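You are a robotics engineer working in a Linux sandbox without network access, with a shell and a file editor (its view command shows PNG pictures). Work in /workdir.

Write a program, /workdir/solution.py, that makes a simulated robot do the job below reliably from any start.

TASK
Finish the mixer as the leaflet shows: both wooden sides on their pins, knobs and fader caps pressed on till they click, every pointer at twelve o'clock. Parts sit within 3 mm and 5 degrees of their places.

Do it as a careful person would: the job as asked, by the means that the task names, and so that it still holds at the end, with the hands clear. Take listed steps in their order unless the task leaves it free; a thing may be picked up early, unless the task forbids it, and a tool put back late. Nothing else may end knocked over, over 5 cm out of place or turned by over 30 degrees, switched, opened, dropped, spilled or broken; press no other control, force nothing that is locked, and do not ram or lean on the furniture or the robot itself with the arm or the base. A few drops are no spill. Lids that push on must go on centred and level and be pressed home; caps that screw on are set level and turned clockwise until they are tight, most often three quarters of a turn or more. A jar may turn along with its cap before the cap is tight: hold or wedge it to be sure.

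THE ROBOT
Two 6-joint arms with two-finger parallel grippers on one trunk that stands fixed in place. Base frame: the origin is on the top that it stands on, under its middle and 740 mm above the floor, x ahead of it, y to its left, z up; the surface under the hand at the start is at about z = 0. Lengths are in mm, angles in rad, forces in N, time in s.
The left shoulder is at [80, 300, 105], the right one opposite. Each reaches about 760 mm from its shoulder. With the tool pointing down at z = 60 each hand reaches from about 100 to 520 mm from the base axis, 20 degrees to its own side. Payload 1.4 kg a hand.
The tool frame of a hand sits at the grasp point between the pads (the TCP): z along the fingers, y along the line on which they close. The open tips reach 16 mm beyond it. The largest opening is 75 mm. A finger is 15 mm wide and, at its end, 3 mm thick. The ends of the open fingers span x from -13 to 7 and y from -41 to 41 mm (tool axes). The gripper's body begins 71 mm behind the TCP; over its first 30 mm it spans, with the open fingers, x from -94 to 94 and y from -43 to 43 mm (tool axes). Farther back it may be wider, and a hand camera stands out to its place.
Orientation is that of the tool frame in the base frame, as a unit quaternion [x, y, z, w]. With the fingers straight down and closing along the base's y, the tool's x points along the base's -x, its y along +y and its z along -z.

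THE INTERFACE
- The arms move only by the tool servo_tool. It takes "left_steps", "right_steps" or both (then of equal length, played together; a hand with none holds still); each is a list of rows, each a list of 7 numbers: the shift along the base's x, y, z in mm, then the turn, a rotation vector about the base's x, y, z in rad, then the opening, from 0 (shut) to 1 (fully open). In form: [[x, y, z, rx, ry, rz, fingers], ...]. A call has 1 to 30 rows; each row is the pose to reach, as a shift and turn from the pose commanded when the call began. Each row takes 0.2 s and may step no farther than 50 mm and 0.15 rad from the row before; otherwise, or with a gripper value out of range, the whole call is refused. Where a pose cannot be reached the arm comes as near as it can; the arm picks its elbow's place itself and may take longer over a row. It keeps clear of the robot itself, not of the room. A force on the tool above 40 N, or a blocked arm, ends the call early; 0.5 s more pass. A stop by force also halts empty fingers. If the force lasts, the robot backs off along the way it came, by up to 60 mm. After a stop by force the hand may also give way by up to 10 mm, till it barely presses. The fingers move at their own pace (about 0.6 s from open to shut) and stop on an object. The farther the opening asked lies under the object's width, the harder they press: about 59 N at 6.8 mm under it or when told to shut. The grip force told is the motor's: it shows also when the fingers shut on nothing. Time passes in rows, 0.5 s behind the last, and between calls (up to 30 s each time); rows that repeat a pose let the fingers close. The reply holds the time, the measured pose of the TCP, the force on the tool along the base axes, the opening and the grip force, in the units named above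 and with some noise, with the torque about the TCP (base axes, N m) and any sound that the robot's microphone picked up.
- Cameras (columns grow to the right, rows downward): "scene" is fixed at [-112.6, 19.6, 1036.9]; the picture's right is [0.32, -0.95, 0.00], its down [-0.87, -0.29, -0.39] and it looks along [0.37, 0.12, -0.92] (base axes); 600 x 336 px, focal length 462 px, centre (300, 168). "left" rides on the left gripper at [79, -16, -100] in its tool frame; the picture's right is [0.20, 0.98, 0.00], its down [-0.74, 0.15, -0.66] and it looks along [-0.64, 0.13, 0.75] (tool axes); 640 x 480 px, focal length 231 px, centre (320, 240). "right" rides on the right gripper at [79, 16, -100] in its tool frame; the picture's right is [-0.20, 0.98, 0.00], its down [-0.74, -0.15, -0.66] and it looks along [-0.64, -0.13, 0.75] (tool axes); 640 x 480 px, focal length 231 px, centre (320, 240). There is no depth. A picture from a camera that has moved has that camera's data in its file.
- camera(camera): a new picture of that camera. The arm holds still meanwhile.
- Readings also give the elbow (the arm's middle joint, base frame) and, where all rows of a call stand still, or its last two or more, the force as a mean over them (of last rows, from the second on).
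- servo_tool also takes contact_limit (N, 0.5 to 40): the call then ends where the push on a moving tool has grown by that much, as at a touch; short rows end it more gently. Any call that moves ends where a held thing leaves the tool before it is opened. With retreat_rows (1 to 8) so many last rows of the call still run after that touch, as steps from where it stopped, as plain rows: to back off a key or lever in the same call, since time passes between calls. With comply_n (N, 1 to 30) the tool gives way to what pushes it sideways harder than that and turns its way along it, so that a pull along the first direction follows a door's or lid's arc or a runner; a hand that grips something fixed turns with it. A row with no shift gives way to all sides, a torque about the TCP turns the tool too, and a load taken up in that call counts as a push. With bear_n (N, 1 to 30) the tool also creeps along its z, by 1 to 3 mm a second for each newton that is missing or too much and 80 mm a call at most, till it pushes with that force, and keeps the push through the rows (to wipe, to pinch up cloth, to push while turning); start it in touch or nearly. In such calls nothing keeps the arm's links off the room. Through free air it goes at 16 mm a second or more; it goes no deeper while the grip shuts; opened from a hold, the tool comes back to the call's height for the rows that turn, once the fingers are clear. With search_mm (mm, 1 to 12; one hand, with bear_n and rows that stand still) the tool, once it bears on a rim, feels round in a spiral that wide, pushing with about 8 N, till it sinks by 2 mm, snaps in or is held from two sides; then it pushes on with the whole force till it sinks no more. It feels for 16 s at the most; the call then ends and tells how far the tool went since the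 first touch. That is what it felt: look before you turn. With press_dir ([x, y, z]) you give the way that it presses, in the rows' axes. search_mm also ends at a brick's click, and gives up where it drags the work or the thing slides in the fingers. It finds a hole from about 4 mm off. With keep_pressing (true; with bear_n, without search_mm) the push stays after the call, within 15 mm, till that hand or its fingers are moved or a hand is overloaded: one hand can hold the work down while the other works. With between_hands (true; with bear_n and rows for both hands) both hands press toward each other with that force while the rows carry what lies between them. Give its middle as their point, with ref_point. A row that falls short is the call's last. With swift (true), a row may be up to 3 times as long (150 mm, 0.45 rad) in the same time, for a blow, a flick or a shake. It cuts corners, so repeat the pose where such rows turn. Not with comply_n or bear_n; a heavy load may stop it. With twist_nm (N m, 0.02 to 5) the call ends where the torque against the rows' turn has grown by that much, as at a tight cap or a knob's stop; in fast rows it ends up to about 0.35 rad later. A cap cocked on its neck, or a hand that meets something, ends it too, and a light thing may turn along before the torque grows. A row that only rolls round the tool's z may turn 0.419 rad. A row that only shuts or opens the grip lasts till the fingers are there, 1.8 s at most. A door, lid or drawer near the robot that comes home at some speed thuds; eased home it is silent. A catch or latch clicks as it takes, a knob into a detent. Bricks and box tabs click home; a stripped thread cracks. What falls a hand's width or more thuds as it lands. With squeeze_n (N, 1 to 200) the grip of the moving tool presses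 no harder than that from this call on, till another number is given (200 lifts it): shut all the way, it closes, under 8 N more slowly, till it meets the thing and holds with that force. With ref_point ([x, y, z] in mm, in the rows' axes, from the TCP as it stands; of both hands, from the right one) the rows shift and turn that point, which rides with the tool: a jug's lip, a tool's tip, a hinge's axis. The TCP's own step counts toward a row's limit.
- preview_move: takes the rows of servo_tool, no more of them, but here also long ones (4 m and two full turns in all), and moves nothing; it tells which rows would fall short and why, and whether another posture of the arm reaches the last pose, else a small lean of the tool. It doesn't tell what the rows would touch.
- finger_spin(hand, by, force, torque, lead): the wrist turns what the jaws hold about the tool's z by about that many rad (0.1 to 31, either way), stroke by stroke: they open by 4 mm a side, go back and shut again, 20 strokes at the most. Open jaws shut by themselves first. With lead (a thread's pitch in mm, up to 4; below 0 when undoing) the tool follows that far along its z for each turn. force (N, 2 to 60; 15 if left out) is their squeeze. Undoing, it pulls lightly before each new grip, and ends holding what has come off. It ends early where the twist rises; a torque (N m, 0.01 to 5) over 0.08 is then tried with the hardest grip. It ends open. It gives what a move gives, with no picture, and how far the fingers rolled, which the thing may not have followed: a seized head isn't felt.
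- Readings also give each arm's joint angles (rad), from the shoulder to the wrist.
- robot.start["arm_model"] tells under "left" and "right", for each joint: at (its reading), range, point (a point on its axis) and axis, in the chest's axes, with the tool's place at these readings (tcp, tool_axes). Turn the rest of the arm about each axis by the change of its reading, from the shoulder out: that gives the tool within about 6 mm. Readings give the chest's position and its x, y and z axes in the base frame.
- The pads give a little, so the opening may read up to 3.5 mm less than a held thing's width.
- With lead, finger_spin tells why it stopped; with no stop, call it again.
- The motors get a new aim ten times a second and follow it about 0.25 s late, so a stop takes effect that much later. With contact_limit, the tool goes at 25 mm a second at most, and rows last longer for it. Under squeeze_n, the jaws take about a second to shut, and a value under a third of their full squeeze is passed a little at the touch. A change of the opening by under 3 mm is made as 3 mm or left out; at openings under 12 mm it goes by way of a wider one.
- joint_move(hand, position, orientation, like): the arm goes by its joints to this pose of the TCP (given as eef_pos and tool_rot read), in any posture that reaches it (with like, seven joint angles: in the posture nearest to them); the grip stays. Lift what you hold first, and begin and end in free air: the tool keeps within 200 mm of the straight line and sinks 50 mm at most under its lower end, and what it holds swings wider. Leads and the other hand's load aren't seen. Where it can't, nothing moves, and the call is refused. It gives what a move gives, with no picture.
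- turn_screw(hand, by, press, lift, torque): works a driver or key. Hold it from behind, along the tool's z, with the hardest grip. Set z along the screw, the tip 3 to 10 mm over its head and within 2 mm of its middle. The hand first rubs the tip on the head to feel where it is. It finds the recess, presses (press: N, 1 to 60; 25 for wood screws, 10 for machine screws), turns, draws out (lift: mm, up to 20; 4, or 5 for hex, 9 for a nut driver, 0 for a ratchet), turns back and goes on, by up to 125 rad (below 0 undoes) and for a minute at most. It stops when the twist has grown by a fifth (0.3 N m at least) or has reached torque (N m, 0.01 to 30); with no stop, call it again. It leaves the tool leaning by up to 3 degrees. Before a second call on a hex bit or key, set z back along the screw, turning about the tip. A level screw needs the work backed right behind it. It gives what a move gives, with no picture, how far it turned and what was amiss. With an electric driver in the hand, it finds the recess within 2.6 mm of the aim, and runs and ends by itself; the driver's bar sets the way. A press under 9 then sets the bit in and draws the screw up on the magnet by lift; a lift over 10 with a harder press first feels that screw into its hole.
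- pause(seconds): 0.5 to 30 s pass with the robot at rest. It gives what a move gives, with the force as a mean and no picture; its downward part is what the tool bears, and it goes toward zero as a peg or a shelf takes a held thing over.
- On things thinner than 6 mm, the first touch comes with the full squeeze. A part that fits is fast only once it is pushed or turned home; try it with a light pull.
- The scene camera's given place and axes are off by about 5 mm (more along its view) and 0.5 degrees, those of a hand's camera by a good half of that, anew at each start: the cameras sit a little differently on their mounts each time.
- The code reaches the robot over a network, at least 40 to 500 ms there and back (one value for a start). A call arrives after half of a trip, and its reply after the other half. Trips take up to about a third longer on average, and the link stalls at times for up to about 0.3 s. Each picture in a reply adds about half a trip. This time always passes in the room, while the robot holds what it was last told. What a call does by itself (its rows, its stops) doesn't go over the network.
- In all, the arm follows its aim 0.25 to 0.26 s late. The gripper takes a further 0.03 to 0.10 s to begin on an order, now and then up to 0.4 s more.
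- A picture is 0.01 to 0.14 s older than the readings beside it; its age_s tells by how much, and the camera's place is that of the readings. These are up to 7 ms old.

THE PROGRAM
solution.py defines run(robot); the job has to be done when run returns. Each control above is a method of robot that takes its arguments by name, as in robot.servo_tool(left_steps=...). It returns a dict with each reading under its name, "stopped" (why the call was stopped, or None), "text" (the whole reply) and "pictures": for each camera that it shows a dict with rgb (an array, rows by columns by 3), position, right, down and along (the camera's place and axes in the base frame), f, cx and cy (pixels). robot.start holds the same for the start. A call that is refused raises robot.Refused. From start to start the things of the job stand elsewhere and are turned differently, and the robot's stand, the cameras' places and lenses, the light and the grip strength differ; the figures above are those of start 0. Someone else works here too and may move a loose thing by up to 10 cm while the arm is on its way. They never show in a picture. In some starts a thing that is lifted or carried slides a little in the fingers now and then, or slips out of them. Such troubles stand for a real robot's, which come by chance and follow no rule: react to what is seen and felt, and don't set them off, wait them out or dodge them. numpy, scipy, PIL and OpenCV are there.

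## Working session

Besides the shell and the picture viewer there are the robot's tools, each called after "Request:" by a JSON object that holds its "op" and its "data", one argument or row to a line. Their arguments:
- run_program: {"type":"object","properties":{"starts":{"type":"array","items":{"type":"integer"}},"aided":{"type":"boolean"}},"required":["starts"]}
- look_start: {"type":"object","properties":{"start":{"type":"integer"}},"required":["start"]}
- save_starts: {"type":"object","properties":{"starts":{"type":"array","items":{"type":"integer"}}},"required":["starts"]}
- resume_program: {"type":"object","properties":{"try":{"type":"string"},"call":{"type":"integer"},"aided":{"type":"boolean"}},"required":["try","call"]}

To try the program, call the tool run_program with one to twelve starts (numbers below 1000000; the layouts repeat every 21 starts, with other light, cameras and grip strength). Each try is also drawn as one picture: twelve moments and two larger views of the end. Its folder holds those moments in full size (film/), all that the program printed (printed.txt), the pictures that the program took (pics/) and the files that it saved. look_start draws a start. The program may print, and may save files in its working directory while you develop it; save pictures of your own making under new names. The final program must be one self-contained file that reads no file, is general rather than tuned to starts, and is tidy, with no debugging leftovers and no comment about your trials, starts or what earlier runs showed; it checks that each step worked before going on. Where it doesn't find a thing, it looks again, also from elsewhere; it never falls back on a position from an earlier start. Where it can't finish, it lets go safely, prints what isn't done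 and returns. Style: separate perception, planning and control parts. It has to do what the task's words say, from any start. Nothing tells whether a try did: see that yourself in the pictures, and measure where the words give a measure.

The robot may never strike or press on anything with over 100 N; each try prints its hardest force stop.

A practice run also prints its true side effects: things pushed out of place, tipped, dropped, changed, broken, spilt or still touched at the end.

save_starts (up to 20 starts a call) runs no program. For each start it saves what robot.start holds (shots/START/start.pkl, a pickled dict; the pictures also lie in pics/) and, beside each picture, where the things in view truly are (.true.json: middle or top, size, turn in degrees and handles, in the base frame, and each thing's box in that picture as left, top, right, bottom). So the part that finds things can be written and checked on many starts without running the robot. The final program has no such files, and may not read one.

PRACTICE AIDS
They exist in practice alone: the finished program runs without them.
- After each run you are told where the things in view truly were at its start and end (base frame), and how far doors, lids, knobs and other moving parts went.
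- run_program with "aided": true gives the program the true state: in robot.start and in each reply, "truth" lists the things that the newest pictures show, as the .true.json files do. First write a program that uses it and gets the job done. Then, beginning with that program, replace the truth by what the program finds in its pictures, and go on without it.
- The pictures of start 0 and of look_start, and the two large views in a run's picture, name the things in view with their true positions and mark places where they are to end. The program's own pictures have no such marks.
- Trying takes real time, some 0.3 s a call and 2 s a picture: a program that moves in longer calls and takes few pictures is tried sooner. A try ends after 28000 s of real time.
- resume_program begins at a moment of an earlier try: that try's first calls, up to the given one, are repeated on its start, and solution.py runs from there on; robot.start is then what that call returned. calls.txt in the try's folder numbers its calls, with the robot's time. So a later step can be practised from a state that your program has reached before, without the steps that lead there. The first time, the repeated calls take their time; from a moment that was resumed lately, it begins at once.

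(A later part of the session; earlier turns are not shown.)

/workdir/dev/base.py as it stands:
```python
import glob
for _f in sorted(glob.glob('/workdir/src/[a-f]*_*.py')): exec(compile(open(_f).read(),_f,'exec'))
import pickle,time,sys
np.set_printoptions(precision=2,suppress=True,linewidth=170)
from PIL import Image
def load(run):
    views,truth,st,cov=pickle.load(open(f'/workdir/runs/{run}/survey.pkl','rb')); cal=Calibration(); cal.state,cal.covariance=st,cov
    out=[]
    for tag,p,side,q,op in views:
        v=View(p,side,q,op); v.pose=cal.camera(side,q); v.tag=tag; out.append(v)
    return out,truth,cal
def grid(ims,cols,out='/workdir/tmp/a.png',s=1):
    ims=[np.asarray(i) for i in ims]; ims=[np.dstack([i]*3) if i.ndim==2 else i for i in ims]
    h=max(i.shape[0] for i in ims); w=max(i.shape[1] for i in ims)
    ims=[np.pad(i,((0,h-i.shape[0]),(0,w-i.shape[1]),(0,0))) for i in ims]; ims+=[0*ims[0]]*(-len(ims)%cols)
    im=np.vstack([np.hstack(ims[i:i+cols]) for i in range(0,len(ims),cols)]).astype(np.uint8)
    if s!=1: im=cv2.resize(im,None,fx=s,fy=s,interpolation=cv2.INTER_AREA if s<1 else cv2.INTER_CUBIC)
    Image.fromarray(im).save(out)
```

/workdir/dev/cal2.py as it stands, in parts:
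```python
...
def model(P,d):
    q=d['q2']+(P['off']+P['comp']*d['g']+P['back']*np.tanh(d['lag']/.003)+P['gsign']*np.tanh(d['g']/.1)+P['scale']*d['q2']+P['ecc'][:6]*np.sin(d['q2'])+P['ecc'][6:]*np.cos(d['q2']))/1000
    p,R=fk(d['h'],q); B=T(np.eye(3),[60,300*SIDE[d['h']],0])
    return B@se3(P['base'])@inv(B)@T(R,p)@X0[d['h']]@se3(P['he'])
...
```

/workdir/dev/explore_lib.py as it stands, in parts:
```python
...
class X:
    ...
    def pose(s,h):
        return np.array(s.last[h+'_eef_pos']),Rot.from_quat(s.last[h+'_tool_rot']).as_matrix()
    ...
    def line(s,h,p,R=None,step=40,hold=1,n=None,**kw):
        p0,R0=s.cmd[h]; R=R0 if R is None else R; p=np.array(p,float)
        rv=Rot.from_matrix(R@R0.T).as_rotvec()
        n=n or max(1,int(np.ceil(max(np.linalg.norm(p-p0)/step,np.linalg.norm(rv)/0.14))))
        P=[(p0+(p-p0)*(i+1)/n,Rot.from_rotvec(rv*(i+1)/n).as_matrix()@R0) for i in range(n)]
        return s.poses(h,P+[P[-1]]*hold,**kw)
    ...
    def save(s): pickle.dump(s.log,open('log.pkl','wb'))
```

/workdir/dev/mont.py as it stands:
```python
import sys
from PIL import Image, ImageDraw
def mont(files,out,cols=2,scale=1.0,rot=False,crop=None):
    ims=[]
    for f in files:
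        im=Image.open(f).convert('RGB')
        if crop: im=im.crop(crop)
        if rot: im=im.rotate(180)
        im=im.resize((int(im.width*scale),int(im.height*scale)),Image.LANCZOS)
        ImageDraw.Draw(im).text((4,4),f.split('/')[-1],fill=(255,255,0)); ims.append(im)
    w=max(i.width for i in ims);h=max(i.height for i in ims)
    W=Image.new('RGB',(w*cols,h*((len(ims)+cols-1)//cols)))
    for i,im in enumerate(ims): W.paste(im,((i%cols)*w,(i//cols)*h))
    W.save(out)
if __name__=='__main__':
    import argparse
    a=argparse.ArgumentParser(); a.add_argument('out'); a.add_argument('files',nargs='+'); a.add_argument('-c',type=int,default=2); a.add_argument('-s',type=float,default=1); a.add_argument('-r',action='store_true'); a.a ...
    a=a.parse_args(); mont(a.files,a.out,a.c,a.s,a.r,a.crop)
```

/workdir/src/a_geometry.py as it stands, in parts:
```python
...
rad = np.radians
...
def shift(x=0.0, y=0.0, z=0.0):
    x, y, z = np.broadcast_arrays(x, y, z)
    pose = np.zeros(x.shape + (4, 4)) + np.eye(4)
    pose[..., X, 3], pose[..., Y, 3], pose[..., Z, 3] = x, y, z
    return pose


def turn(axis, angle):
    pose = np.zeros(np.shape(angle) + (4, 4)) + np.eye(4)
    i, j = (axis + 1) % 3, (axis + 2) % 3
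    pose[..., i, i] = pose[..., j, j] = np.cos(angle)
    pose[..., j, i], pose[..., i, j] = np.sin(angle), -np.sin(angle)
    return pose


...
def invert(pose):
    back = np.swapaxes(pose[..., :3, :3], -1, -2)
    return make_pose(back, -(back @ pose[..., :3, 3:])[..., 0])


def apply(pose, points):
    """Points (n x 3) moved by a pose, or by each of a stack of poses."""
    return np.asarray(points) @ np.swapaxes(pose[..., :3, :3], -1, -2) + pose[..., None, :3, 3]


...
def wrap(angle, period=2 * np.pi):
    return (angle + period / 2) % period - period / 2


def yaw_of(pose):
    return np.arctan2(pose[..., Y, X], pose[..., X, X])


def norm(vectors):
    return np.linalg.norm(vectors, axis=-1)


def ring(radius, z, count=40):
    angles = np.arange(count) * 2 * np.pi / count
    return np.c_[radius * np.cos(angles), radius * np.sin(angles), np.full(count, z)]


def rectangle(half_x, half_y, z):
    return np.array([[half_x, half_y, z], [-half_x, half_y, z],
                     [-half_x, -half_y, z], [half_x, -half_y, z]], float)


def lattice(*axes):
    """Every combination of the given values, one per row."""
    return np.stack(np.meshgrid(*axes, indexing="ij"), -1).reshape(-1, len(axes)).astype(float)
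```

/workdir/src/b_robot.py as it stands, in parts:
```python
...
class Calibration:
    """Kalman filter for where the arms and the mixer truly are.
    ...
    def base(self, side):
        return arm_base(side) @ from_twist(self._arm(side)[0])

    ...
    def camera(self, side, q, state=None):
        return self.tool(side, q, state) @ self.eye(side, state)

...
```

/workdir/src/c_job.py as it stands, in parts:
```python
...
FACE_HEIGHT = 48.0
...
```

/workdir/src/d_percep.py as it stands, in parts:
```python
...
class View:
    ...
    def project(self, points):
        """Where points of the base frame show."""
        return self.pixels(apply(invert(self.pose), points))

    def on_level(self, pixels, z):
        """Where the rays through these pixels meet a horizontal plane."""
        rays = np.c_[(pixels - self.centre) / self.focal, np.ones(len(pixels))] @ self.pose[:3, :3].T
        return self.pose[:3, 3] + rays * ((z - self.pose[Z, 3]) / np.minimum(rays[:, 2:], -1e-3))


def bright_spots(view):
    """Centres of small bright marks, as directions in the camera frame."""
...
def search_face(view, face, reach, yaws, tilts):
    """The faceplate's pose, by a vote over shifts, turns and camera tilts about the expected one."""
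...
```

View /workdir/tmp/a.png

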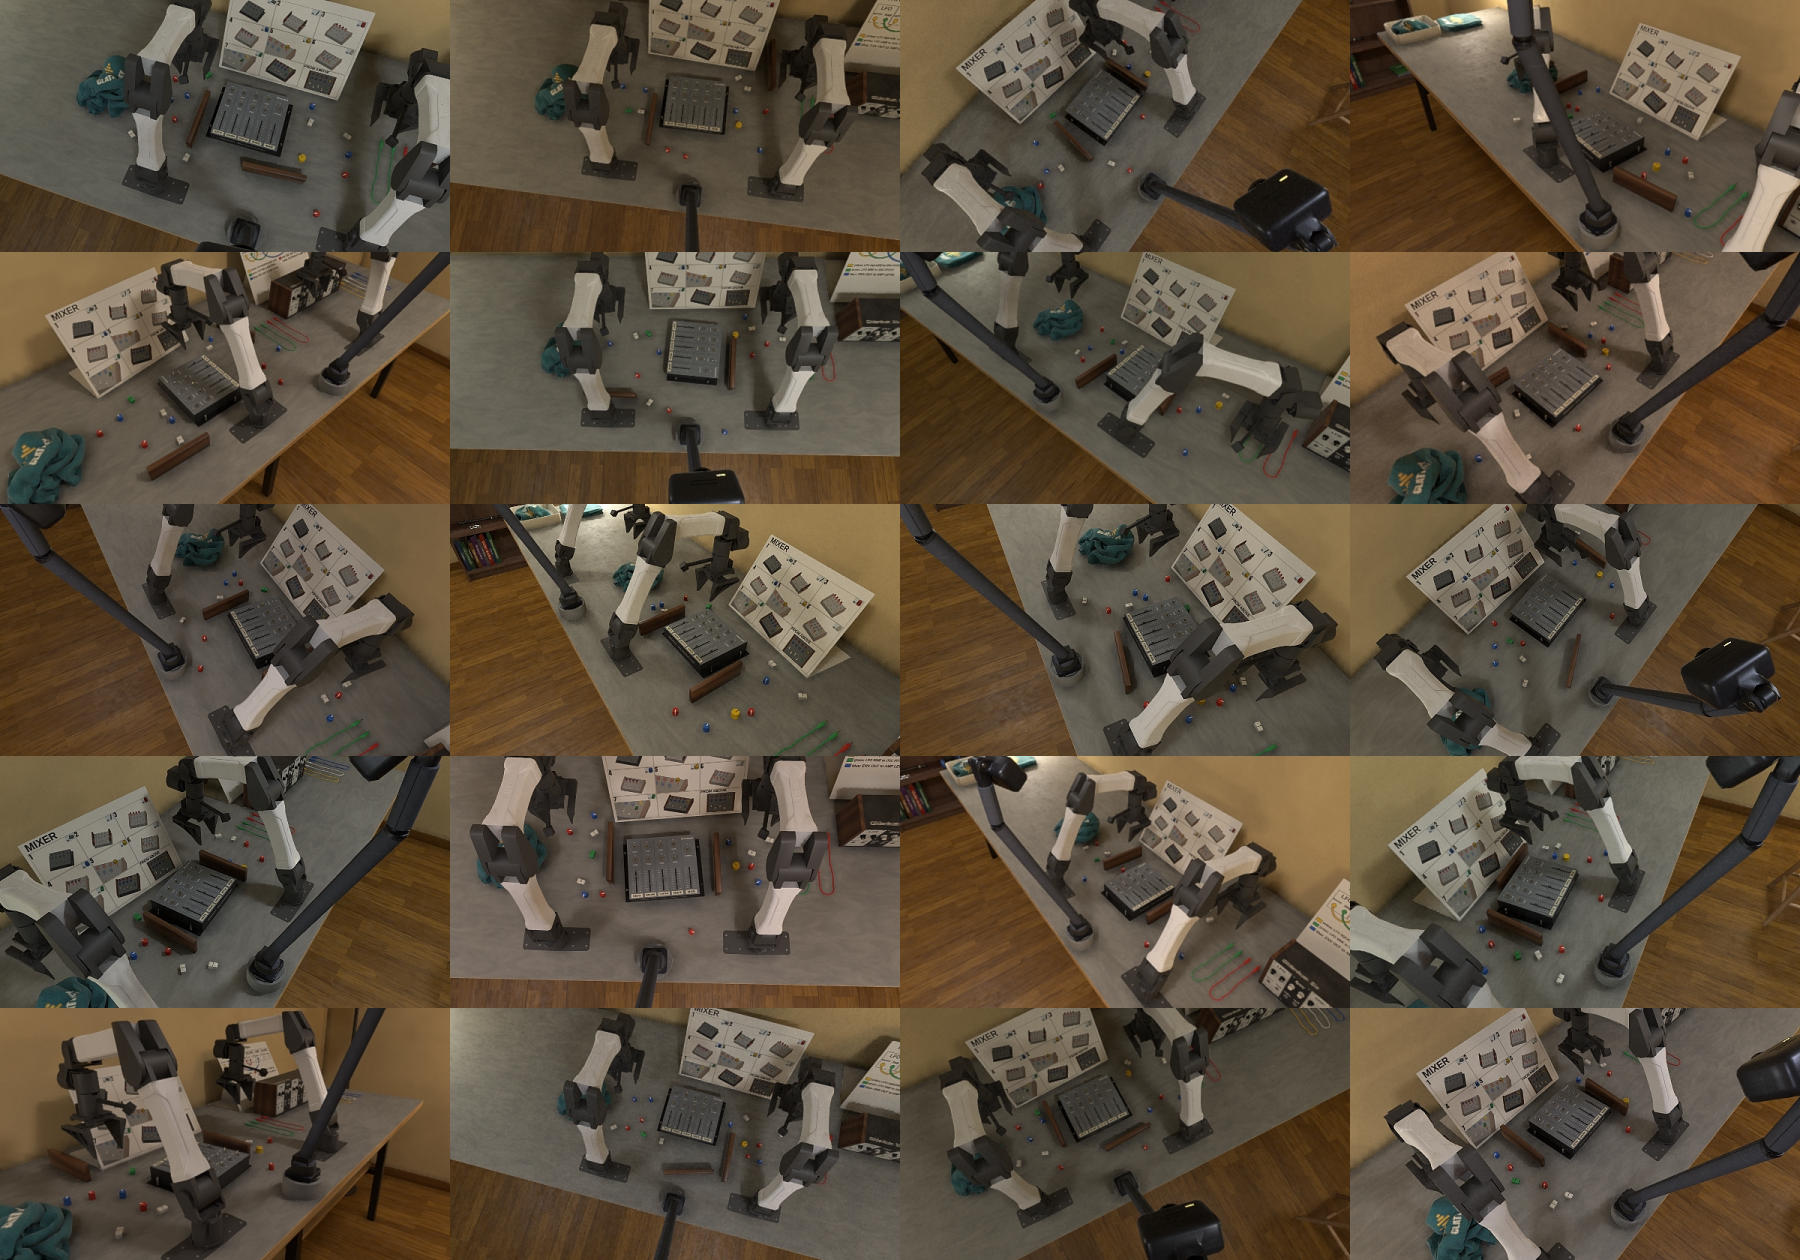

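```bash
cd /workdir; cat > tmp/m1.py <<'E'
exec(open('/workdir/dev/base.py').read())
L=pickle.load(open('tmp/layouts.pkl','rb'))
def sample(image, pixels):
    pixels = (pixels - 0.5).astype(np.float32)
    return cv2.remap(image, pixels[..., 0], pixels[..., 1], cv2.INTER_LINEAR, borderMode=cv2.BORDER_REPLICATE)
def label_rows(view, count=2):
    cell, half = 4.0, 90
    centre = view.on_level(np.array([[view.centre[0], view.size[1]*.4]]), FACE_HEIGHT)[0]
    steps = np.arange(-half, half + 1) * cell
    plane = lattice(steps, steps, [0])
    light = np.log(cv2.GaussianBlur(view.rgb.astype(np.float32)[..., :2].mean(2), (0, 0), 1.0) + 10)
    found = []
    for yaw in rad(np.arange(0, 180, 5)):
        frame = shift(*centre) @ turn(Z, yaw)
        pixels = view.project(apply(frame, plane)).reshape(len(steps), len(steps), 2)
        top = cv2.blur(sample(light, pixels), (1, 7))
        ridge = top - np.maximum(np.roll(top, 3, 1), np.roll(top, -3, 1))
        ridge *= ((pixels > 0) & (pixels < view.size)).all(-1)
        ridge = cv2.dilate(ridge, np.ones((1, 3)))
        score = np.sort([np.roll(ridge, k, 0) for k in range(-20, 21, 10)], 0)[:3].mean(0)
        i, j = np.unravel_index(score.argmax(), score.shape)
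        found.append((score[i, j], frame @ shift(steps[i], steps[j])))
    return max(found, key=lambda f: f[0])
if __name__=='__main__':
  for s in (0,1,2,3,4,6,9,16):
    V,T,cal=load(f'013_start{s}'); c0=Calibration(); m=L[s][0]; F=shift(*m['centre'][:2],48)@turn(Z,rad(m['yaw'])); R=[]
    t=time.time()
    for v in V:
        if v.tag!='low': continue
        v.pose=c0.camera(v.side,v.q); sc,P=label_rows(v); E=invert(F@shift(0,-86))@P
        R.append((sc,v,P,E))
    print(s,round(time.time()-t,1))
    for sc,v,P,E in sorted(R,key=lambda r:-r[0])[:5]:
        t=time.time(); out=[]
        for flip in (0,np.pi):
            fix=search_face(v,P@turn(Z,flip)@shift(0,86),50,rad(np.arange(-8,9,2)),rad([-5,-2.5,0,2.5,5])); e=invert(F)@v.pose@fix.pose
            out.append((round(fix.score),e[:3,3].round(),round(np.degrees(yaw_of(e)))))
        print('  ',round(sc,2),v.side,E[:2,3].round(),round(np.degrees(wrap(yaw_of(E),np.pi))),'dist',round(norm(v.pose[:3,3]-F[:3,3])),*out,round(time.time()-t,1))
E
python3 tmp/m1.py
```

```text
0 1.4
   0.52 1 [-14.  -7.] 4 dist 325 (36, array([ -51., -114.,   -2.]), 179) (120, array([-6., -6., -7.]), -1) 0.9
   0.5 1 [-10.   0.] -1 dist 336 (29, array([ -54., -111.,   -0.]), 179) (100, array([-8.,  4., -5.]), -1) 0.9
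   0.44 1 [-3. 16.] -1 dist 384 (33, array([-50., -94.,   3.]), 179) (96, array([-4., 14.,  2.]), -1) 0.6
   0.41 -1 [ 61. -19.] 4 dist 429 (6, array([  47., -123.,  -20.]), 178) (18, array([ 25.,  -1., -32.]), 0) 0.3
   0.39 1 [-151.  269.] 79 dist 359 (5, array([-76., 139.,   8.]), -97) (0, array([-176.,  173.,   37.]), 67) 0.3
1 1.4
   0.58 -1 [ 26. 206.] -15 dist 409 (10, array([-44.,  -8.,  20.]), 173) (5, array([ -6., 145., -24.]), -19) 0.4
   0.53 1 [-14.  -1.] 0 dist 350 (27, array([ -54., -106.,   -3.]), 180) (61, array([ -9.,  -5., -10.]), 0) 0.6
   0.5 1 [ 4. -5.] 0 dist 352 (30, array([ -44., -124.,    5.]), 180) (119, array([ 0., -9.,  0.]), 0) 0.6
   0.46 1 [-24.  -4.] 0 dist 389 (34, array([ -59., -106.,   -7.]), 180) (120, array([-15.,   2., -14.]), 0) 0.7
   0.38 -1 [-33.  15.] -5 dist 373 (25, array([ -31., -112.,   27.]), 180) (27, array([-32.,  -1.,  30.]), 1) 0.3
2 1.4
   0.5 -1 [0. 0.] -1 dist 287 (27, array([ -44., -100.,    4.]), 178) (60, array([ 3., -0., -1.]), -2) 0.5
   0.5 -1 [ 2. -2.] -1 dist 301 (16, array([ -39., -123.,    1.]), 178) (61, array([ 9., -2., -3.]), -2) 0.5
   0.39 -1 [-17.   3.] -1 dist 350 (18, array([ -33., -100.,   -0.]), 178) (27, array([15., -0., -3.]), -2) 0.4
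   0.36 1 [11. 11.] 4 dist 447 (38, array([  1., -83.,  11.]), 179) (53, array([ 6.,  3., 13.]), -1) 0.4
   0.33 1 [-171.   81.] 79 dist 466 (8, array([-100.,   13.,   17.]), -99) (0, array([-253.,   11.,   16.]), 82) 0.5
3 0.7
   0.26 1 [-230.  366.] -72 dist 263 (0, array([-225.,  227.,    7.]), 96) (0, array([-171.,  257.,    7.]), -68) 0.2
   0.25 1 [-211.  350.] -67 dist 228 (0, array([-240.,  291.,   14.]), 116) (0, array([-124.,  260.,   35.]), -65) 0.1
   0.24 1 [-608.  155.] 83 dist 308 (7, array([-495.,   29.,    5.]), -89) (7, array([-631.,   53.,  -37.]), 74) 0.3
   0.19 1 [168. 461.] 28 dist 259 (0, array([131., 292.,  27.]), -156) (0, array([ 77., 452.,  -2.]), 30) 0.1
   0.14 1 [ 64. 306.] -2 dist 229 (7, array([-1., 93.,  4.]), 180) (7, array([ 79., 311.,  28.]), -14) 0.4
4 0.7
   0.52 1 [3. 8.] -4 dist 238 (40, array([ -43., -100.,   -3.]), 178) (138, array([4., 7., 3.]), -2) 0.6
   0.5 1 [  4. -22.] 1 dist 311 (59, array([  7., -20.,  -4.]), -2) (34, array([ -41., -127.,   -1.]), 178) 0.4
   0.48 1 [ 7. -6.] 1 dist 264 (139, array([10., -6.,  2.]), -2) (34, array([ -38., -113.,    1.]), 178) 0.6
   0.25 1 [311. 149.] 51 dist 249 (0, array([237.,  36.,   2.]), 43) (0, array([331.,  44., -44.]), -121) 0.1
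   0.16 1 [-536. -494.] -84 dist 357 (0, array([-564., -577.,  -53.]), 92) (0, array([-470., -542.,  -36.]), -90) 0.1
6 0.7
   0.46 1 [-128. -119.] -86 dist 514 (8, array([   7., -120.,   20.]), -89) (0, array([-180., -198.,   10.]), 94) 0.3
   0.29 1 [-239. -203.] -16 dist 522 (0, array([-187., -204.,   37.]), -16) (0, array([-285., -370.,  -38.]), 154) 0.2
   0.22 1 [-239. -196.] -16 dist 495 (6, array([-267., -265.,   47.]), -10) (0, array([-256., -297.,   -6.]), 160) 0.2
   0.15 1 [ 580. -688.] -21 dist 687 (0, array([ 582., -716.,  -22.]), -15) (7, array([ 530., -892.,    3.]), 164) 0.3
   0.14 1 [-225. -218.] -16 dist 580 (0, array([-247., -246.,  -27.]), -12) (0, array([-225., -373.,   29.]), 162) 0.1
9 1.4
   0.52 -1 [11. 13.] -1 dist 272 (48, array([-33., -91.,  -3.]), -178) (110, array([ 8., 12.,  2.]), 2) 0.5
   0.52 -1 [23. -2.] 4 dist 278 (40, array([ -22., -111.,   -5.]), -178) (143, array([18., -1., -2.]), 2) 0.6
   0.51 -1 [-13.  15.] -1 dist 306 (43, array([-48., -87.,  -4.]), -178) (115, array([-7., 16., -1.]), 2) 0.5
   0.24 1 [-975. -479.] 64 dist 878 (0, array([-937., -592.,   25.]), -112) (0, array([-1017.,  -578.,    39.]), 70) 0.1
   0.21 -1 [ 484. -470.] 14 dist 320 (0, array([ 580., -595.,   42.]), -166) (5, array([ 410., -540.,  -33.]), 3) 0.2
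16 0.7
   0.48 1 [-114.  -72.] -1 dist 314 (23, array([-109.,    3.,    4.]), -2) (0, array([-194., -205.,    7.]), -178) 0.4
   0.38 1 [ -60. -194.] 59 dist 277 (0, array([-127., -229.,   28.]), 47) (0, array([ -46., -269.,  -31.]), -115) 0.2
   0.36 1 [ 115. -208.] 74 dist 316 (0, array([ 114., -327.,   -1.]), 80) (0, array([ 151., -346.,    0.]), -98) 0.2
   0.21 1 [ 102. -165.] 84 dist 276 (0, array([ 153., -251.,   19.]), -86) (0, array([  -4., -246.,   32.]), 76) 0.2
   0.11 1 [450.  37.] -76 dist 417 (0, array([492.,  -5.,  -6.]), -81) (0, array([436., -28., -12.]), 101) 0.3
```

```bash
cd /workdir; cat > tmp/m2.py <<'E'
exec(open('/workdir/dev/base.py').read())
L=pickle.load(open('tmp/layouts.pkl','rb'))
def busiest_place(view):
    places = view.on_level(bright_spots(view) * view.focal + view.centre, FACE_HEIGHT)
    places = places[norm(places - view.pose[:3, 3]) < 520]
    if not len(places): return 0, None
    near = norm(places[:, None] - places) < 110
    best = near[near.sum(1).argmax()]
    return best.sum(), places[best].mean(0)
for s in (0,1,2,3,4,6,9,16):
    V,T,cal=load(f'013_start{s}'); c0=Calibration(); m=L[s][0]; F=shift(*m['centre'][:2],48)@turn(Z,rad(m['yaw'])); R=[]
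    t=time.time()
    for v in V:
        if v.tag!='low': continue
        v.pose=c0.camera(v.side,v.q); n,p=busiest_place(v)
        if n: R.append((n,v,p))
    print(s,round(time.time()-t,1))
    for n,v,p in sorted(R,key=lambda r:-r[0])[:5]:
        t=time.time(); out=[]
        fix=search_face(v,shift(*p),100,rad(np.arange(0,360,3)),rad([-3,0,3])); e=invert(F)@v.pose@fix.pose
        out.append((round(fix.score),e[:3,3].round(),round(np.degrees(yaw_of(e)))))
        print('  ',n,v.side,(p-F[:3,3]).round(),'dist',round(norm(v.pose[:3,3]-F[:3,3])),*out,round(time.time()-t,1))
E
python3 tmp/m2.py
```

```text
0 0.3
   303 1 [-29.  39.   0.] dist 325 (120, array([-6., -6., -7.]), -1) 3.0
   276 1 [-26.  61.   0.] dist 336 (100, array([-8.,  4., -5.]), -1) 2.8
   179 1 [-0. 93.  0.] dist 359 (50, array([-77., -12.,  -4.]), -1) 1.6
   169 1 [-88. 451.   0.] dist 470 (7, array([-492.,  -47.,  -15.]), 83) 1.3
   164 1 [-40.  -4.   0.] dist 384 (96, array([-4., 14.,  2.]), -1) 1.8
1 0.3
   233 1 [-4. 29.  0.] dist 389 (120, array([-15.,   2., -14.]), 0) 2.4
   215 1 [-16.  48.   0.] dist 352 (119, array([ 0., -9.,  0.]), 0) 2.7
   149 1 [-27.  57.   0.] dist 350 (61, array([ -9.,  -5., -10.]), 0) 2.0
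   147 -1 [28. 43.  0.] dist 379 (116, array([-11.,   8.,  15.]), 1) 1.6
   128 -1 [ 5. 49.  0.] dist 409 (105, array([-46., -22.,  26.]), 1) 1.7
2 0.3
   155 -1 [-19.   2.   0.] dist 287 (60, array([ 3., -0., -1.]), -2) 1.7
   152 1 [ 9. 63.  0.] dist 466 (95, array([-1.,  1.,  2.]), -1) 1.9
   151 -1 [-15. -26.   0.] dist 301 (61, array([ 9., -2., -3.]), -2) 1.6
   144 1 [-42. 504.   0.] dist 520 (5, array([-526.,    8.,    3.]), -171) 1.4
   141 1 [-36. 523.   0.] dist 582 (0, array([-544.,  -28.,   -5.]), -115) 1.3
3 0.2
   247 1 [-10. -10.   0.] dist 228 (154, array([8., 2., 1.]), -2) 2.4
   220 1 [ -9. -29.   0.] dist 259 (137, array([14., -1., -3.]), -1) 2.1
   189 1 [27. 16.  0.] dist 229 (131, array([1., 1., 2.]), -2) 2.1
   88 1 [ 1. 98.  0.] dist 263 (31, array([-84.,  -2.,   3.]), -1) 1.1
   79 1 [ -51. -100.    0.] dist 305 (35, array([18., -8., -8.]), -1) 1.0
4 0.2
   216 1 [-1.  8.  0.] dist 264 (139, array([10., -6.,  2.]), -2) 2.0
   202 1 [-13.   3.   0.] dist 238 (138, array([4., 7., 3.]), -2) 1.9
   188 1 [-7. 40.  0.] dist 249 (126, array([-7., 14., -1.]), -2) 1.7
   106 1 [  6. -77.   0.] dist 311 (59, array([  7., -20.,  -4.]), -2) 1.1
   51 1 [-91. 118.   0.] dist 291 (19, array([-60.,  58.,  -5.]), -2) 0.7
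6 0.2
   201 1 [ -1. 477.   0.] dist 580 (7, array([  49., -483.,   11.]), 26) 1.8
   150 1 [-12. 471.   0.] dist 495 (6, array([  47., -428.,   -4.]), 94) 1.4
   150 1 [ -3. 477.   0.] dist 522 (6, array([  -2., -494.,   -9.]), -101) 1.5
   84 1 [-329.  211.    0.] dist 514 (5, array([ 323., -178.,   -2.]), -46) 1.3
   54 1 [-408.  838.    0.] dist 687 (7, array([ 470., -888.,   16.]), 91) 1.1
9 0.3
   223 -1 [-3. -0.  0.] dist 278 (143, array([18., -1., -2.]), 2) 2.1
   191 -1 [19. 11.  0.] dist 306 (115, array([-7., 16., -1.]), 2) 2.0
   158 -1 [ 0. 20.  0.] dist 272 (110, array([ 8., 12.,  2.]), 2) 1.7
   106 -1 [-13. 118.   0.] dist 360 (49, array([-103.,    9.,   -5.]), 2) 1.2
   54 -1 [-71. -90.   0.] dist 320 (26, array([ 19., -17.,  -9.]), 2) 0.7
16 0.2
   223 1 [-22. -38.   0.] dist 314 (144, array([-24.,  11.,   4.]), -3) 2.2
   218 1 [-18. -11.   0.] dist 277 (142, array([-5.,  3.,  2.]), -3) 2.0
   193 1 [-20. -10.   0.] dist 276 (120, array([-15.,   3.,   6.]), -3) 2.0
   78 1 [ -2. 470.   0.] dist 417 (6, array([456., -76.,   9.]), -53) 0.8
   60 1 [ 38. 464.   0.] dist 316 (6, array([484., -97.,  -5.]), -78) 0.8
```

```bash
cd /workdir; python3 - <<'E'
import pickle
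L=pickle.load(open('/workdir/tmp/layouts.pkl','rb'))
for s in L: print(s,len(L[s]),sum(any(k in t['name'] for k in ('knob','cap','side panel')) for t in L[s]),[ (t['name'][:12],t['centre'],t.get('yaw')) for t in L[s] if t['name'] in('mixer leaflet',)])
E
cat > tmp/c1.py <<'E'
exec(open('/workdir/dev/base.py').read())
L=pickle.load(open('tmp/layouts.pkl','rb'))
def table_colour(view):
    uv=lattice(np.arange(10,640,12),np.arange(10,200,12)); p=view.on_level(uv,0); k=(p[:,0]>0)&(p[:,0]<520)&(norm(p-view.pose[:3,3])<600)
    return view.rgb[uv[k,1].astype(int),uv[k,0].astype(int)].astype(float)
im=np.full((800,1600,3),255,np.uint8); COL={'red':(255,0,0),'blue':(0,0,255),'yellow':(200,170,0),'green':(0,160,0),'white':(0,200,200),'walnut':(120,60,20),'table':(150,150,150)}
for s in (0,1,2,3,4,6,9,16):
    V,T,cal=load(f'013_start{s}')
    for side in (1,-1):
        W=[v for v in V if v.side==side and v.tag=='low']
        if not W: continue
        tc=np.vstack([table_colour(v) for v in W]); w=np.median(tc,0); print(s,side,w,[int(np.median(table_colour(v))) for v in W if len(table_colour(v))])
        def dot(c,k):
            c=np.log((c+2)/(w+2)); u,v=c[0]-c[1],c[2]-c[1]
            cv2.circle(im,(int(400+u*180),int(400-v*180)),2,COL[k],-1); cv2.circle(im,(int(1200+(c[0]-c[2])*150),int(400-c.max()*250)),2,COL[k],-1)
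        for c in tc[::60]: dot(c,'table')
        for v in W:
            for t in L[s]:
                k=t['name'].split()[0]
                if k in COL and any(x in t['name'] for x in('knob','cap','side panel')):
                    uv=v.project(np.array([t['centre']]))[0]
                    if 5<uv[0]<635 and 5<uv[1]<190 and norm(v.pose[:3,3]-t['centre'])<480:
                        u,w_=uv.astype(int); dot(np.median(v.rgb[w_-2:w_+3,u-2:u+3].reshape(-1,3),0),k)
for i in range(-4,5): cv2.line(im,(400+90*i,395),(400+90*i,405),(0,0,0)); cv2.line(im,(395,400+90*i),(405,400+90*i),(0,0,0)); cv2.line(im,(1200+75*i,395),(1200+75*i,405),(0,0,0)); cv2.line(im,(1195,400+125*i),(1205,400+125*i),(0,0,0))
Image.fromarray(im).save('tmp/a.png')
E
python3 tmp/c1.py
```

```text
0 17 16 []
1 17 16 []
2 16 15 []
3 16 15 []
4 18 16 []
5 17 16 []
6 17 16 []
7 17 16 []
8 16 15 []
9 17 14 [('mixer leafle', [610.0, -498.0, 133.0], -95.0)]
10 17 16 []
11 16 15 []
12 17 15 []
13 16 15 []
14 17 15 []
15 17 16 []
16 17 16 []
17 16 15 []
18 17 16 []
19 16 14 []
20 16 15 []
0 1 [82. 74. 64.] [63, 77, 70, 66, 87, 79]
0 -1 [83. 77. 67.] [78, 71, 67, 77, 84, 77]
1 1 [72. 64. 55.] [48, 61, 55, 72, 74, 73]
1 -1 [87. 79. 68.] [73, 80, 77, 77, 73, 69]
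2 1 [82. 77. 67.] [70, 70, 68, 81, 72, 91]
2 -1 [64. 59. 51.] [52, 55, 61, 54, 60, 51]
3 1 [79. 69. 59.] [67, 71, 64, 72, 67, 85]
4 1 [87. 82. 71.] [78, 81, 80, 77, 80, 81]
6 1 [96. 87. 73.] [80, 70, 86, 83, 86, 98]
9 1 [120. 104.  81.] [88, 92, 97, 106, 98, 112]
9 -1 [88. 78. 65.] [75, 79, 67, 80, 81, 76]
16 1 [76. 68. 53.] [51, 60, 65, 73, 75, 66]
```

View /workdir/tmp/a.png

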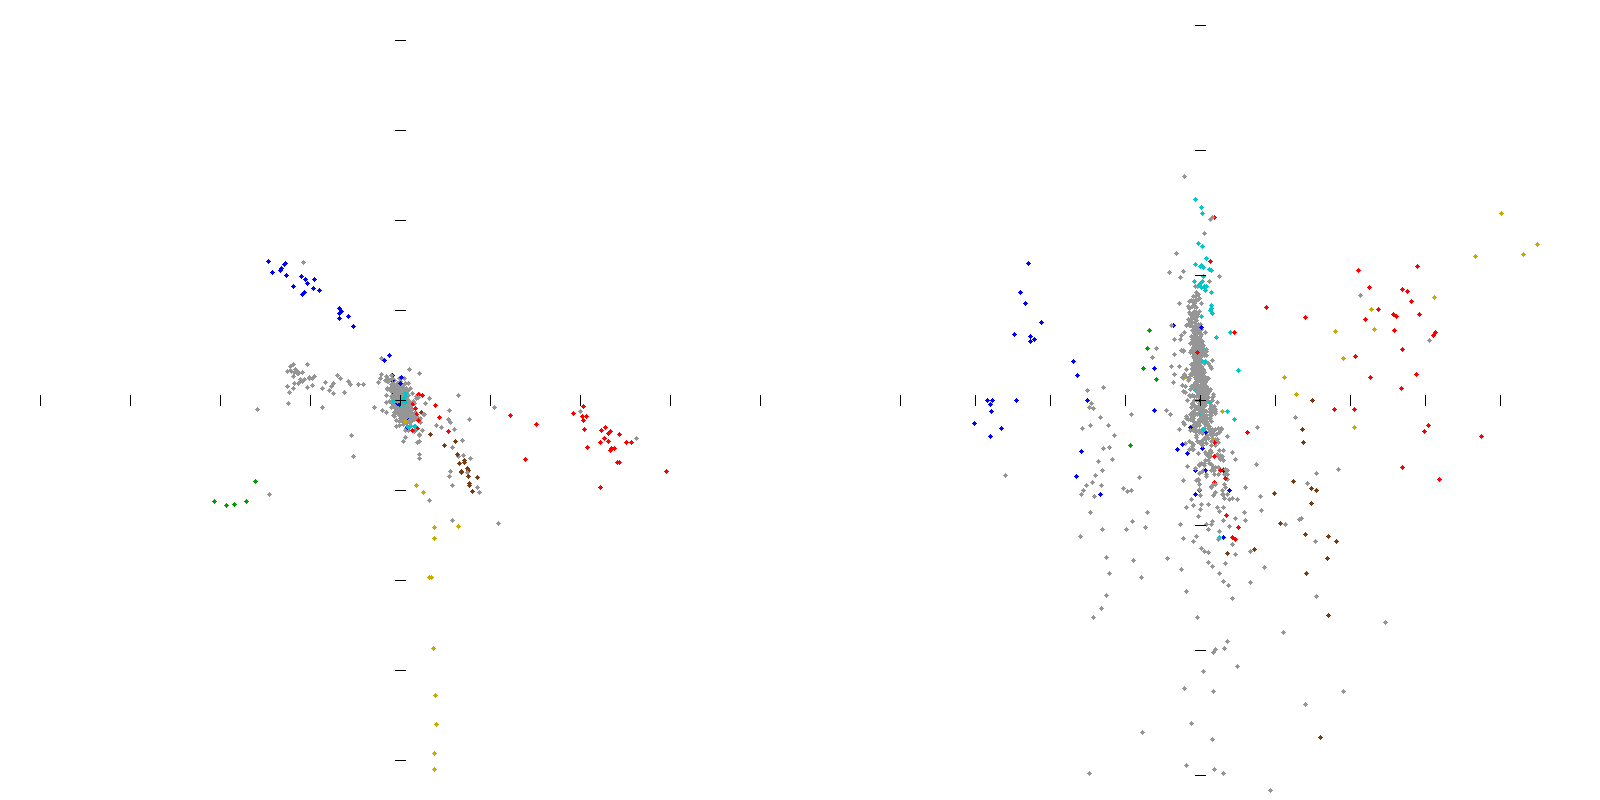

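```bash
cd /workdir; cat > src/c_job.py <<'E'


# =============================================================================
# Job model. The faceplate frame has x to the right, y toward twelve o'clock
# and z up. A part's frame lies in the middle of its underside; a knob's pointer
# and the long edges of caps and sides run along y.
# =============================================================================

FACE_HEIGHT = 48.0
FACE_HALF = (105.0, 95.0)
PLATE_HALF = (122.5, 95.0)
CHANNELS = (-82.0, -42.0, -2.0, 38.0, 80.0)
KNOB_ROWS = {"red": [(x, 68.0) for x in CHANNELS[:4]], "blue": [(x, 26.0) for x in CHANNELS[:4]],
             "yellow": [(CHANNELS[4], 47.0)]}
FADER_TRAVEL = (-76.0, -10.0)


def printed_marks():
    """Centres of the ticks beside the faders and of the dots around the shafts."""
    marks = [(x + side * 10.5, -73 + 7.5 * k) for x in CHANNELS for side in (-1, 1) for k in range(9)]
    for colour, shafts in KNOB_ROWS.items():
        radius = 16.5 if colour == "yellow" else 13.5
        marks += [(x + radius * np.sin(a), y + radius * np.cos(a))
                  for x, y in shafts for a in rad(27) * np.arange(-5, 6)]
    return np.c_[marks, np.zeros(len(marks))]


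MARKS = printed_marks()


@dataclass(eq=False)
class Kind:
    """A sort of part. Its places are on the faceplate; a cap's y is where its lever is found."""
    colour: str
    form: str
    corners: np.ndarray
    places: list
    entry: float        # height of its underside over the faceplate when it meets its pin, shaft or lever
    seat: float         # the same when it is home

    def __post_init__(self):
        self.name = f"{self.colour} {self.form}"
        self.half = abs(self.corners).max(0) * [1, 1, 0.5]
        self.height = 2 * self.half[Z]
        self.period = 2 * np.pi if self.form == "knob" else np.pi


def knob(colour, radius):
    corners = np.vstack([ring(radius + 0.1, 0), ring(radius - 0.8, 17.2), ring(radius - 1.6, 18)])
    return Kind(colour, "knob", corners, KNOB_ROWS[colour], 13.0, 1.5)


def cap(colour, channels):
    corners = np.vstack([rectangle(7, 12, 0), rectangle(6.5, 11.5, 13.4), rectangle(5.9, 10.9, 14)])
    return Kind(colour, "cap", corners, [(x, np.mean(FADER_TRAVEL)) for x in channels], 11.0, 1.5)


SIDE_PANEL = Kind("walnut", "side", np.vstack([rectangle(8, 95, 0), rectangle(8, 95, 52.5), rectangle(6.5, 93.5, 54)]),
                  [(-114.0, 0.0), (114.0, 0.0)], -20.0, -42.5)
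STEPS = (SIDE_PANEL, knob("red", 8.5), knob("blue", 8.5), knob("yellow", 11.5),
         cap("white", CHANNELS[:4]), cap("green", CHANNELS[4:]))
E
cat > tmp/d1.py <<'E'
exec(open('/workdir/dev/base.py').read())
L=pickle.load(open('tmp/layouts.pkl','rb'))
HUES = {"red": (-30, 20, 0.5), "walnut": (-66, -26, 0.27), "yellow": (-105, -68, 0.6),
        "green": (-168, -120, 0.5), "blue": (105, 152, 0.4)}
def table_colour(views):
    out=[]
    for view in views:
        uv=lattice(np.arange(10,640,12),np.arange(10,200,12)); p=view.on_level(uv,0); k=(p[:,0]>0)&(p[:,0]<520)&(norm(p-view.pose[:3,3])<600)
        out.append(view.rgb[uv[k,1].astype(int),uv[k,0].astype(int)].astype(float))
    return np.median(np.vstack(out),0)
def masks(v,w):
    c=np.log((cv2.GaussianBlur(v.rgb.astype(np.float32),(0,0),.8)+2)/(w+2).astype(np.float32)); u,b=c[...,0]-c[...,1],c[...,2]-c[...,1]
    h,m=np.degrees(np.arctan2(b,u)),np.hypot(u,b)
    M={k:(h>lo)&(h<hi)&(m>mm) for k,(lo,hi,mm) in HUES.items()}
    M['white']=(m<.3)&(c.mean(2)>.25); return M
COL={'red':(255,0,0),'blue':(0,0,255),'yellow':(255,255,0),'green':(0,255,0),'white':(255,255,255),'walnut':(160,80,20)}
ims=[]
for s,side,ii in ((2,-1,(0,1,2,3)),(16,1,(0,1,2,3)),(9,-1,(1,2,3,4))):
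    V,T,cal=load(f'013_start{s}'); W=[v for v in V if v.side==side and v.tag=='low']; w=table_colour(W)
    for i in ii:
        v=W[i]; im=v.rgb//2
        for k,m in masks(v,w).items(): im[m]=COL[k]
        ims.append(im[::-1,::-1][100:])
grid(ims,3,s=.9)
E
python3 tmp/d1.py
```

```text
(no output)
```

View /workdir/tmp/a.png

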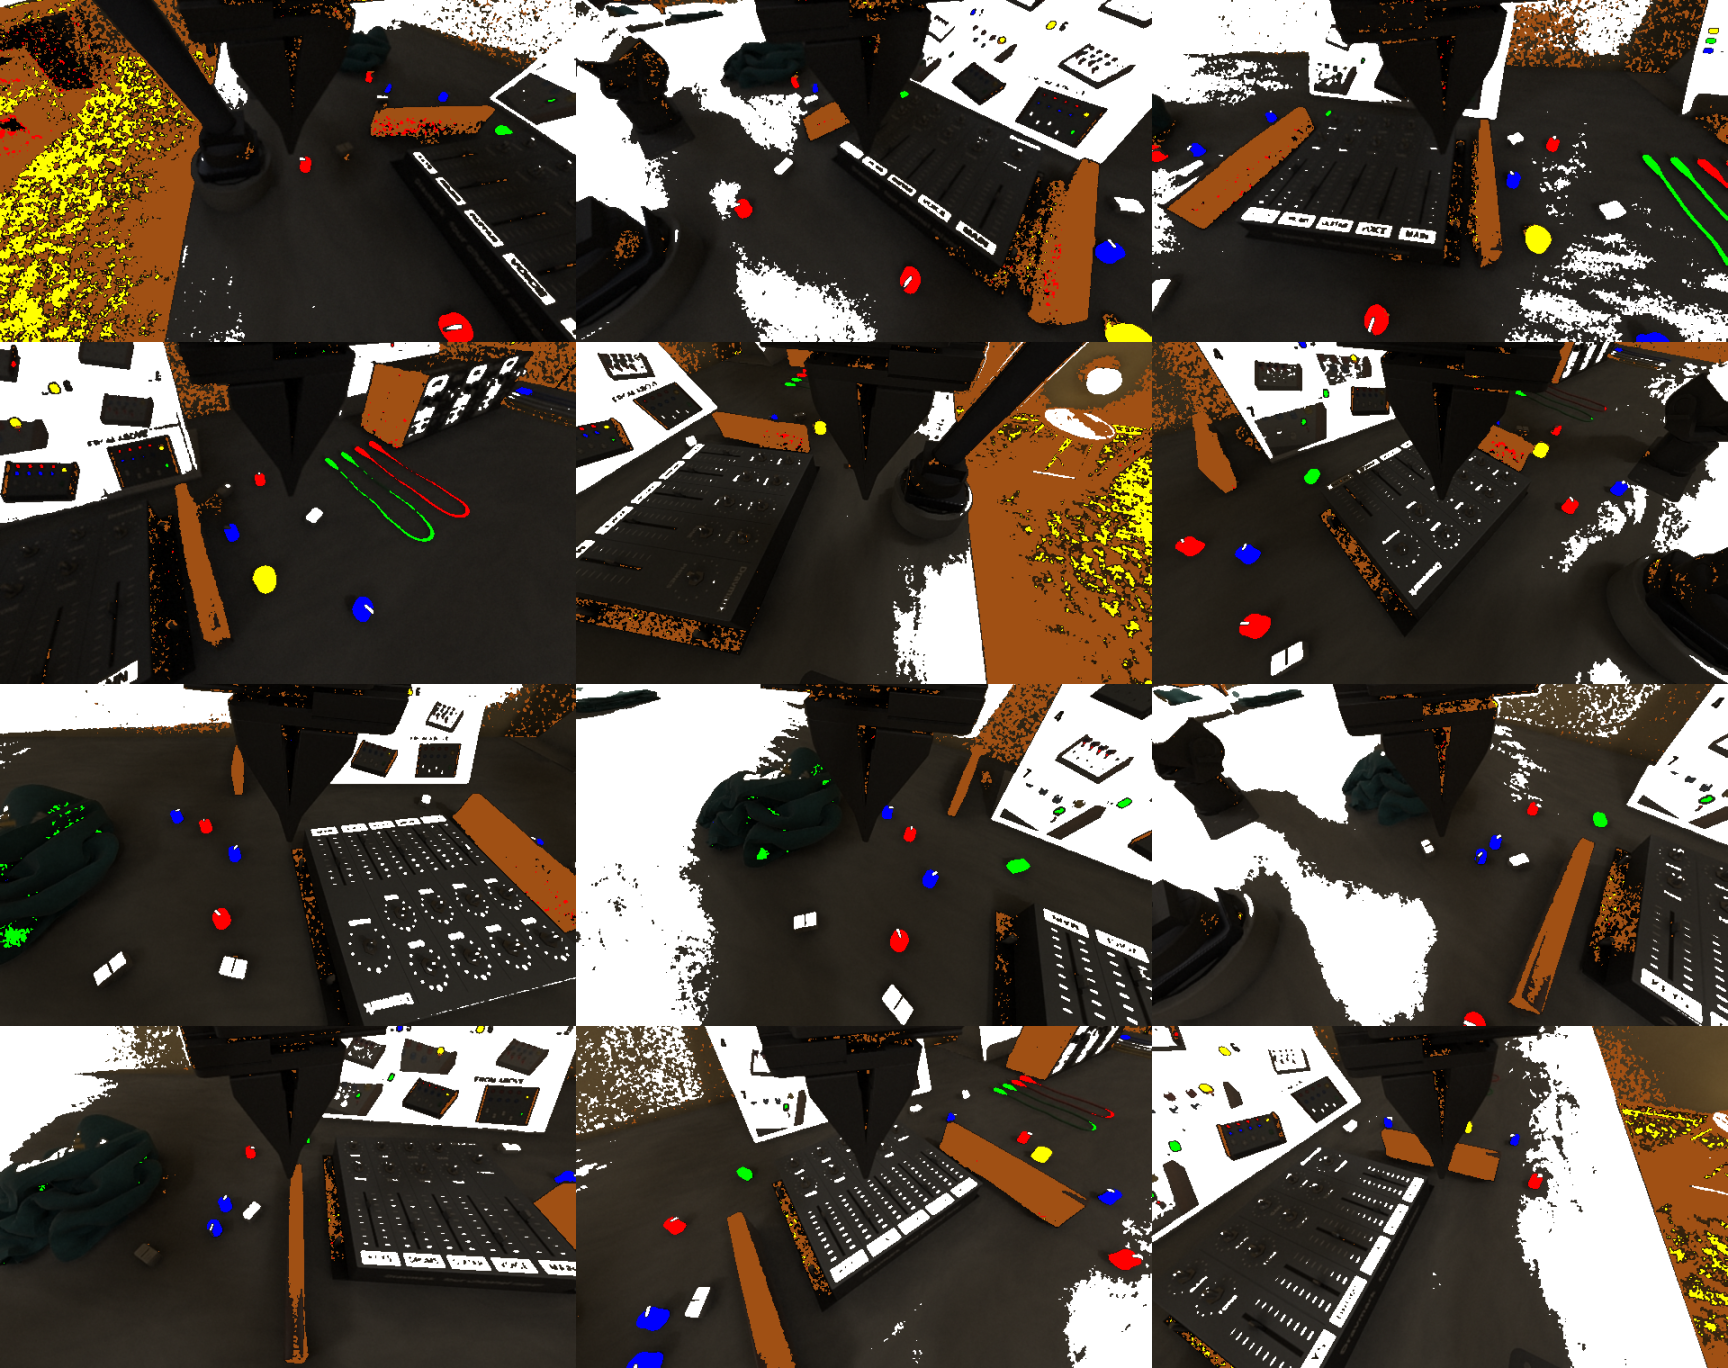

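```bash
cd /workdir; ls runs/012_start13/ runs/012_start13/pics runs/011_start13/pics runs/011_start0/pics | grep -v json | tr '\n' ' '; cat dev/e4.py
```

```text
runs/011_start0/pics: 000_left.png 000_right.png 000_scene.png 004_left.png 008_left.png 011_left.png 016_left.png 019_left.png 023_left.png 027_left.png 031_left.png 035_left.png 038_left.png 042_left.png 046_left.png 049_left.png 053_left.png 057_left.png 061_left.png 065_left.png 068_left.png 072_left.png 076_left.png 079_left.png 083_left.png 087_left.png 091_left.png 094_left.png 098_left.png 101_left.png 105_left.png 108_left.png 112_left.png 115_left.png 119_left.png 122_left.png 125_left.png 129_left.png 132_left.png 136_left.png 139_left.png 143_left.png 146_left.png 149_left.png 153_left.png 156_left.png 160_left.png 163_left.png 166_left.png 170_left.png 173_left.png 176_left.png 180_left.png 183_left.png 187_left.png 190_left.png 193_left.png 197_left.png 200_left.png 203_left.png 206_left.png 210_left.png 213_left.png 216_left.png 220_left.png 223_left.png 226_left.png 229_left.png 233_left.png 236_left.png 239_left.png 242_left.png 246_left.png 249_left.png 252_left.png  runs/011_start13/pics: 000_left.png 000_right.png 000_scene.png 004_left.png 008_left.png 012_left.png 016_left.png 019_left.png 023_left.png 027_left.png 031_left.png 035_left.png 038_left.png 042_left.png 046_left.png 049_left.png 053_left.png 057_left.png 061_left.png 065_left.png 068_left.png 072_left.png 076_left.png 079_left.png 083_left.png 087_left.png 091_left.png 094_left.png 098_left.png 101_left.png 105_left.png 108_left.png 112_left.png 115_left.png 119_left.png 122_left.png 125_left.png 129_left.png 133_left.png 136_left.png 140_left.png 143_left.png 146_left.png 150_left.png 153_left.png 157_left.png 160_left.png 164_left.png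 167_left.png 171_left.png 174_left.png 177_left.png 180_left.png 184_left.png 187_left.png 190_left.png 194_left.png 197_left.png 200_left.png 203_left.png 207_left.png 210_left.png 213_left.png 217_left.png 220_left.png 223_left.png 226_left.png 230_left.png 233_left.png 236_left.png 240_left.png 243_left.png 246_left.png 249_left.png 253_left.png  runs/012_start13/: calls.txt film film.png log.pkl pics printed.txt solution.py  runs/012_start13/pics: 000_left.png 000_right.png 000_scene.png 003_left.png 009_left.png 015_left.png 020_left.png 023_left.png 030_left.png 037_left.png 058_left.png 065_left.png 070_left.png 076_left.png 081_left.png 085_left.png 090_left.png 096_left.png 102_left.png 108_left.png 114_left.png 120_left.png 126_left.png 136_left.png 141_left.png 146_left.png 152_left.png 156_left.png 160_left.png 164_left.png 170_left.png 176_left.png 181_left.png 187_left.png 192_left.png 198_left.png 203_left.png 209_left.png 220_left.png 225_left.png def run(robot):
    x=X(robot); h='left'; rng=np.random.default_rng(1)
    def Q(): return ik(h,x.pose(h)[0],fk(h,x.q(h))[1])
    def qs(L,**kw): return x.poses(h,[fk(h,q) for q in L],quiet=True,**kw)
    try:
        x.joint(h,np.array([300,250,110.]),tool(20,0)); q0=ik(h,*x.cmd[h])
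        for k in range(4): qs([q0]); print('still',((Q()-q0)*1000).round(1))
        d=np.array([6,13,-11,8,9,8])*.001
        for name,amps,rep in (('d1',np.linspace(2,.6,12),1),('d2',np.linspace(1.7,.6,10),2),('d3',np.linspace(1.5,.7,8),3),('d4',np.linspace(1.7,.1,14),2)):
            for k in range(4):
                qt=q0+rng.normal(size=6)*.006; t=x.last['clock']
                qs([qt]+[qt+(-1)**i*a*d for i,a in enumerate(amps) for _ in range(rep)]+[qt])
                print(name,((Q()-qt)*1000).round(1),(x.pose(h)[0]-fk(h,qt)[0]).round(2),round(x.last['clock']-t,1))
        d=abs(d)
        for k in range(6):
            qt=q0+rng.normal(size=6)*.01
            for it in range(3):
                e=qt-Q(); s=np.sign(e)*(abs(e)>.0007)
                qs([qt+s*d*.5,qt+s*d*.8,qt+s*d,qt+s*d]); print('db',it,((Q()-qt)*1000).round(1),(x.pose(h)[0]-fk(h,qt)[0]).round(2))
        for k in range(4):
            qt=q0+rng.normal(size=6)*.01; pt=fk(h,qt)[0]; x.line(h,*fk(h,qt),quiet=True)
            for it in range(5):
                e=pt-x.pose(h)[0]; x.rel(h,e,quiet=True); print('int',it,(x.pose(h)[0]-pt).round(2))
        p,R=fk(h,q0)
        for dx in (20,-20,-19):
            r=x.call('joint_move',hand=h,position=list(p+[dx,0,0]),orientation=list(Rot.from_matrix(R).as_quat())); print(r['clock'],x.pose(h)[0]-p-[dx,0,0])
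        print(r['text'][:200])
        r=x.call('preview_move',left_steps=[[900,0,0,0,0,0,1]]); print(r)
    finally: x.save()
```

```bash
cd /workdir; python3 dev/mont.py tmp/a.png runs/012_start13/pics/{009,015,020,023,030,037,058,070,076,081,085,090}_left.png -c 4 -s 3 -r --crop 250,110,400,260; python3 dev/mont.py tmp/b.png runs/012_start13/pics/{146,152,156,160,164,220}_left.png -c 3 -s .9 -r
```

```text
(no output)
```

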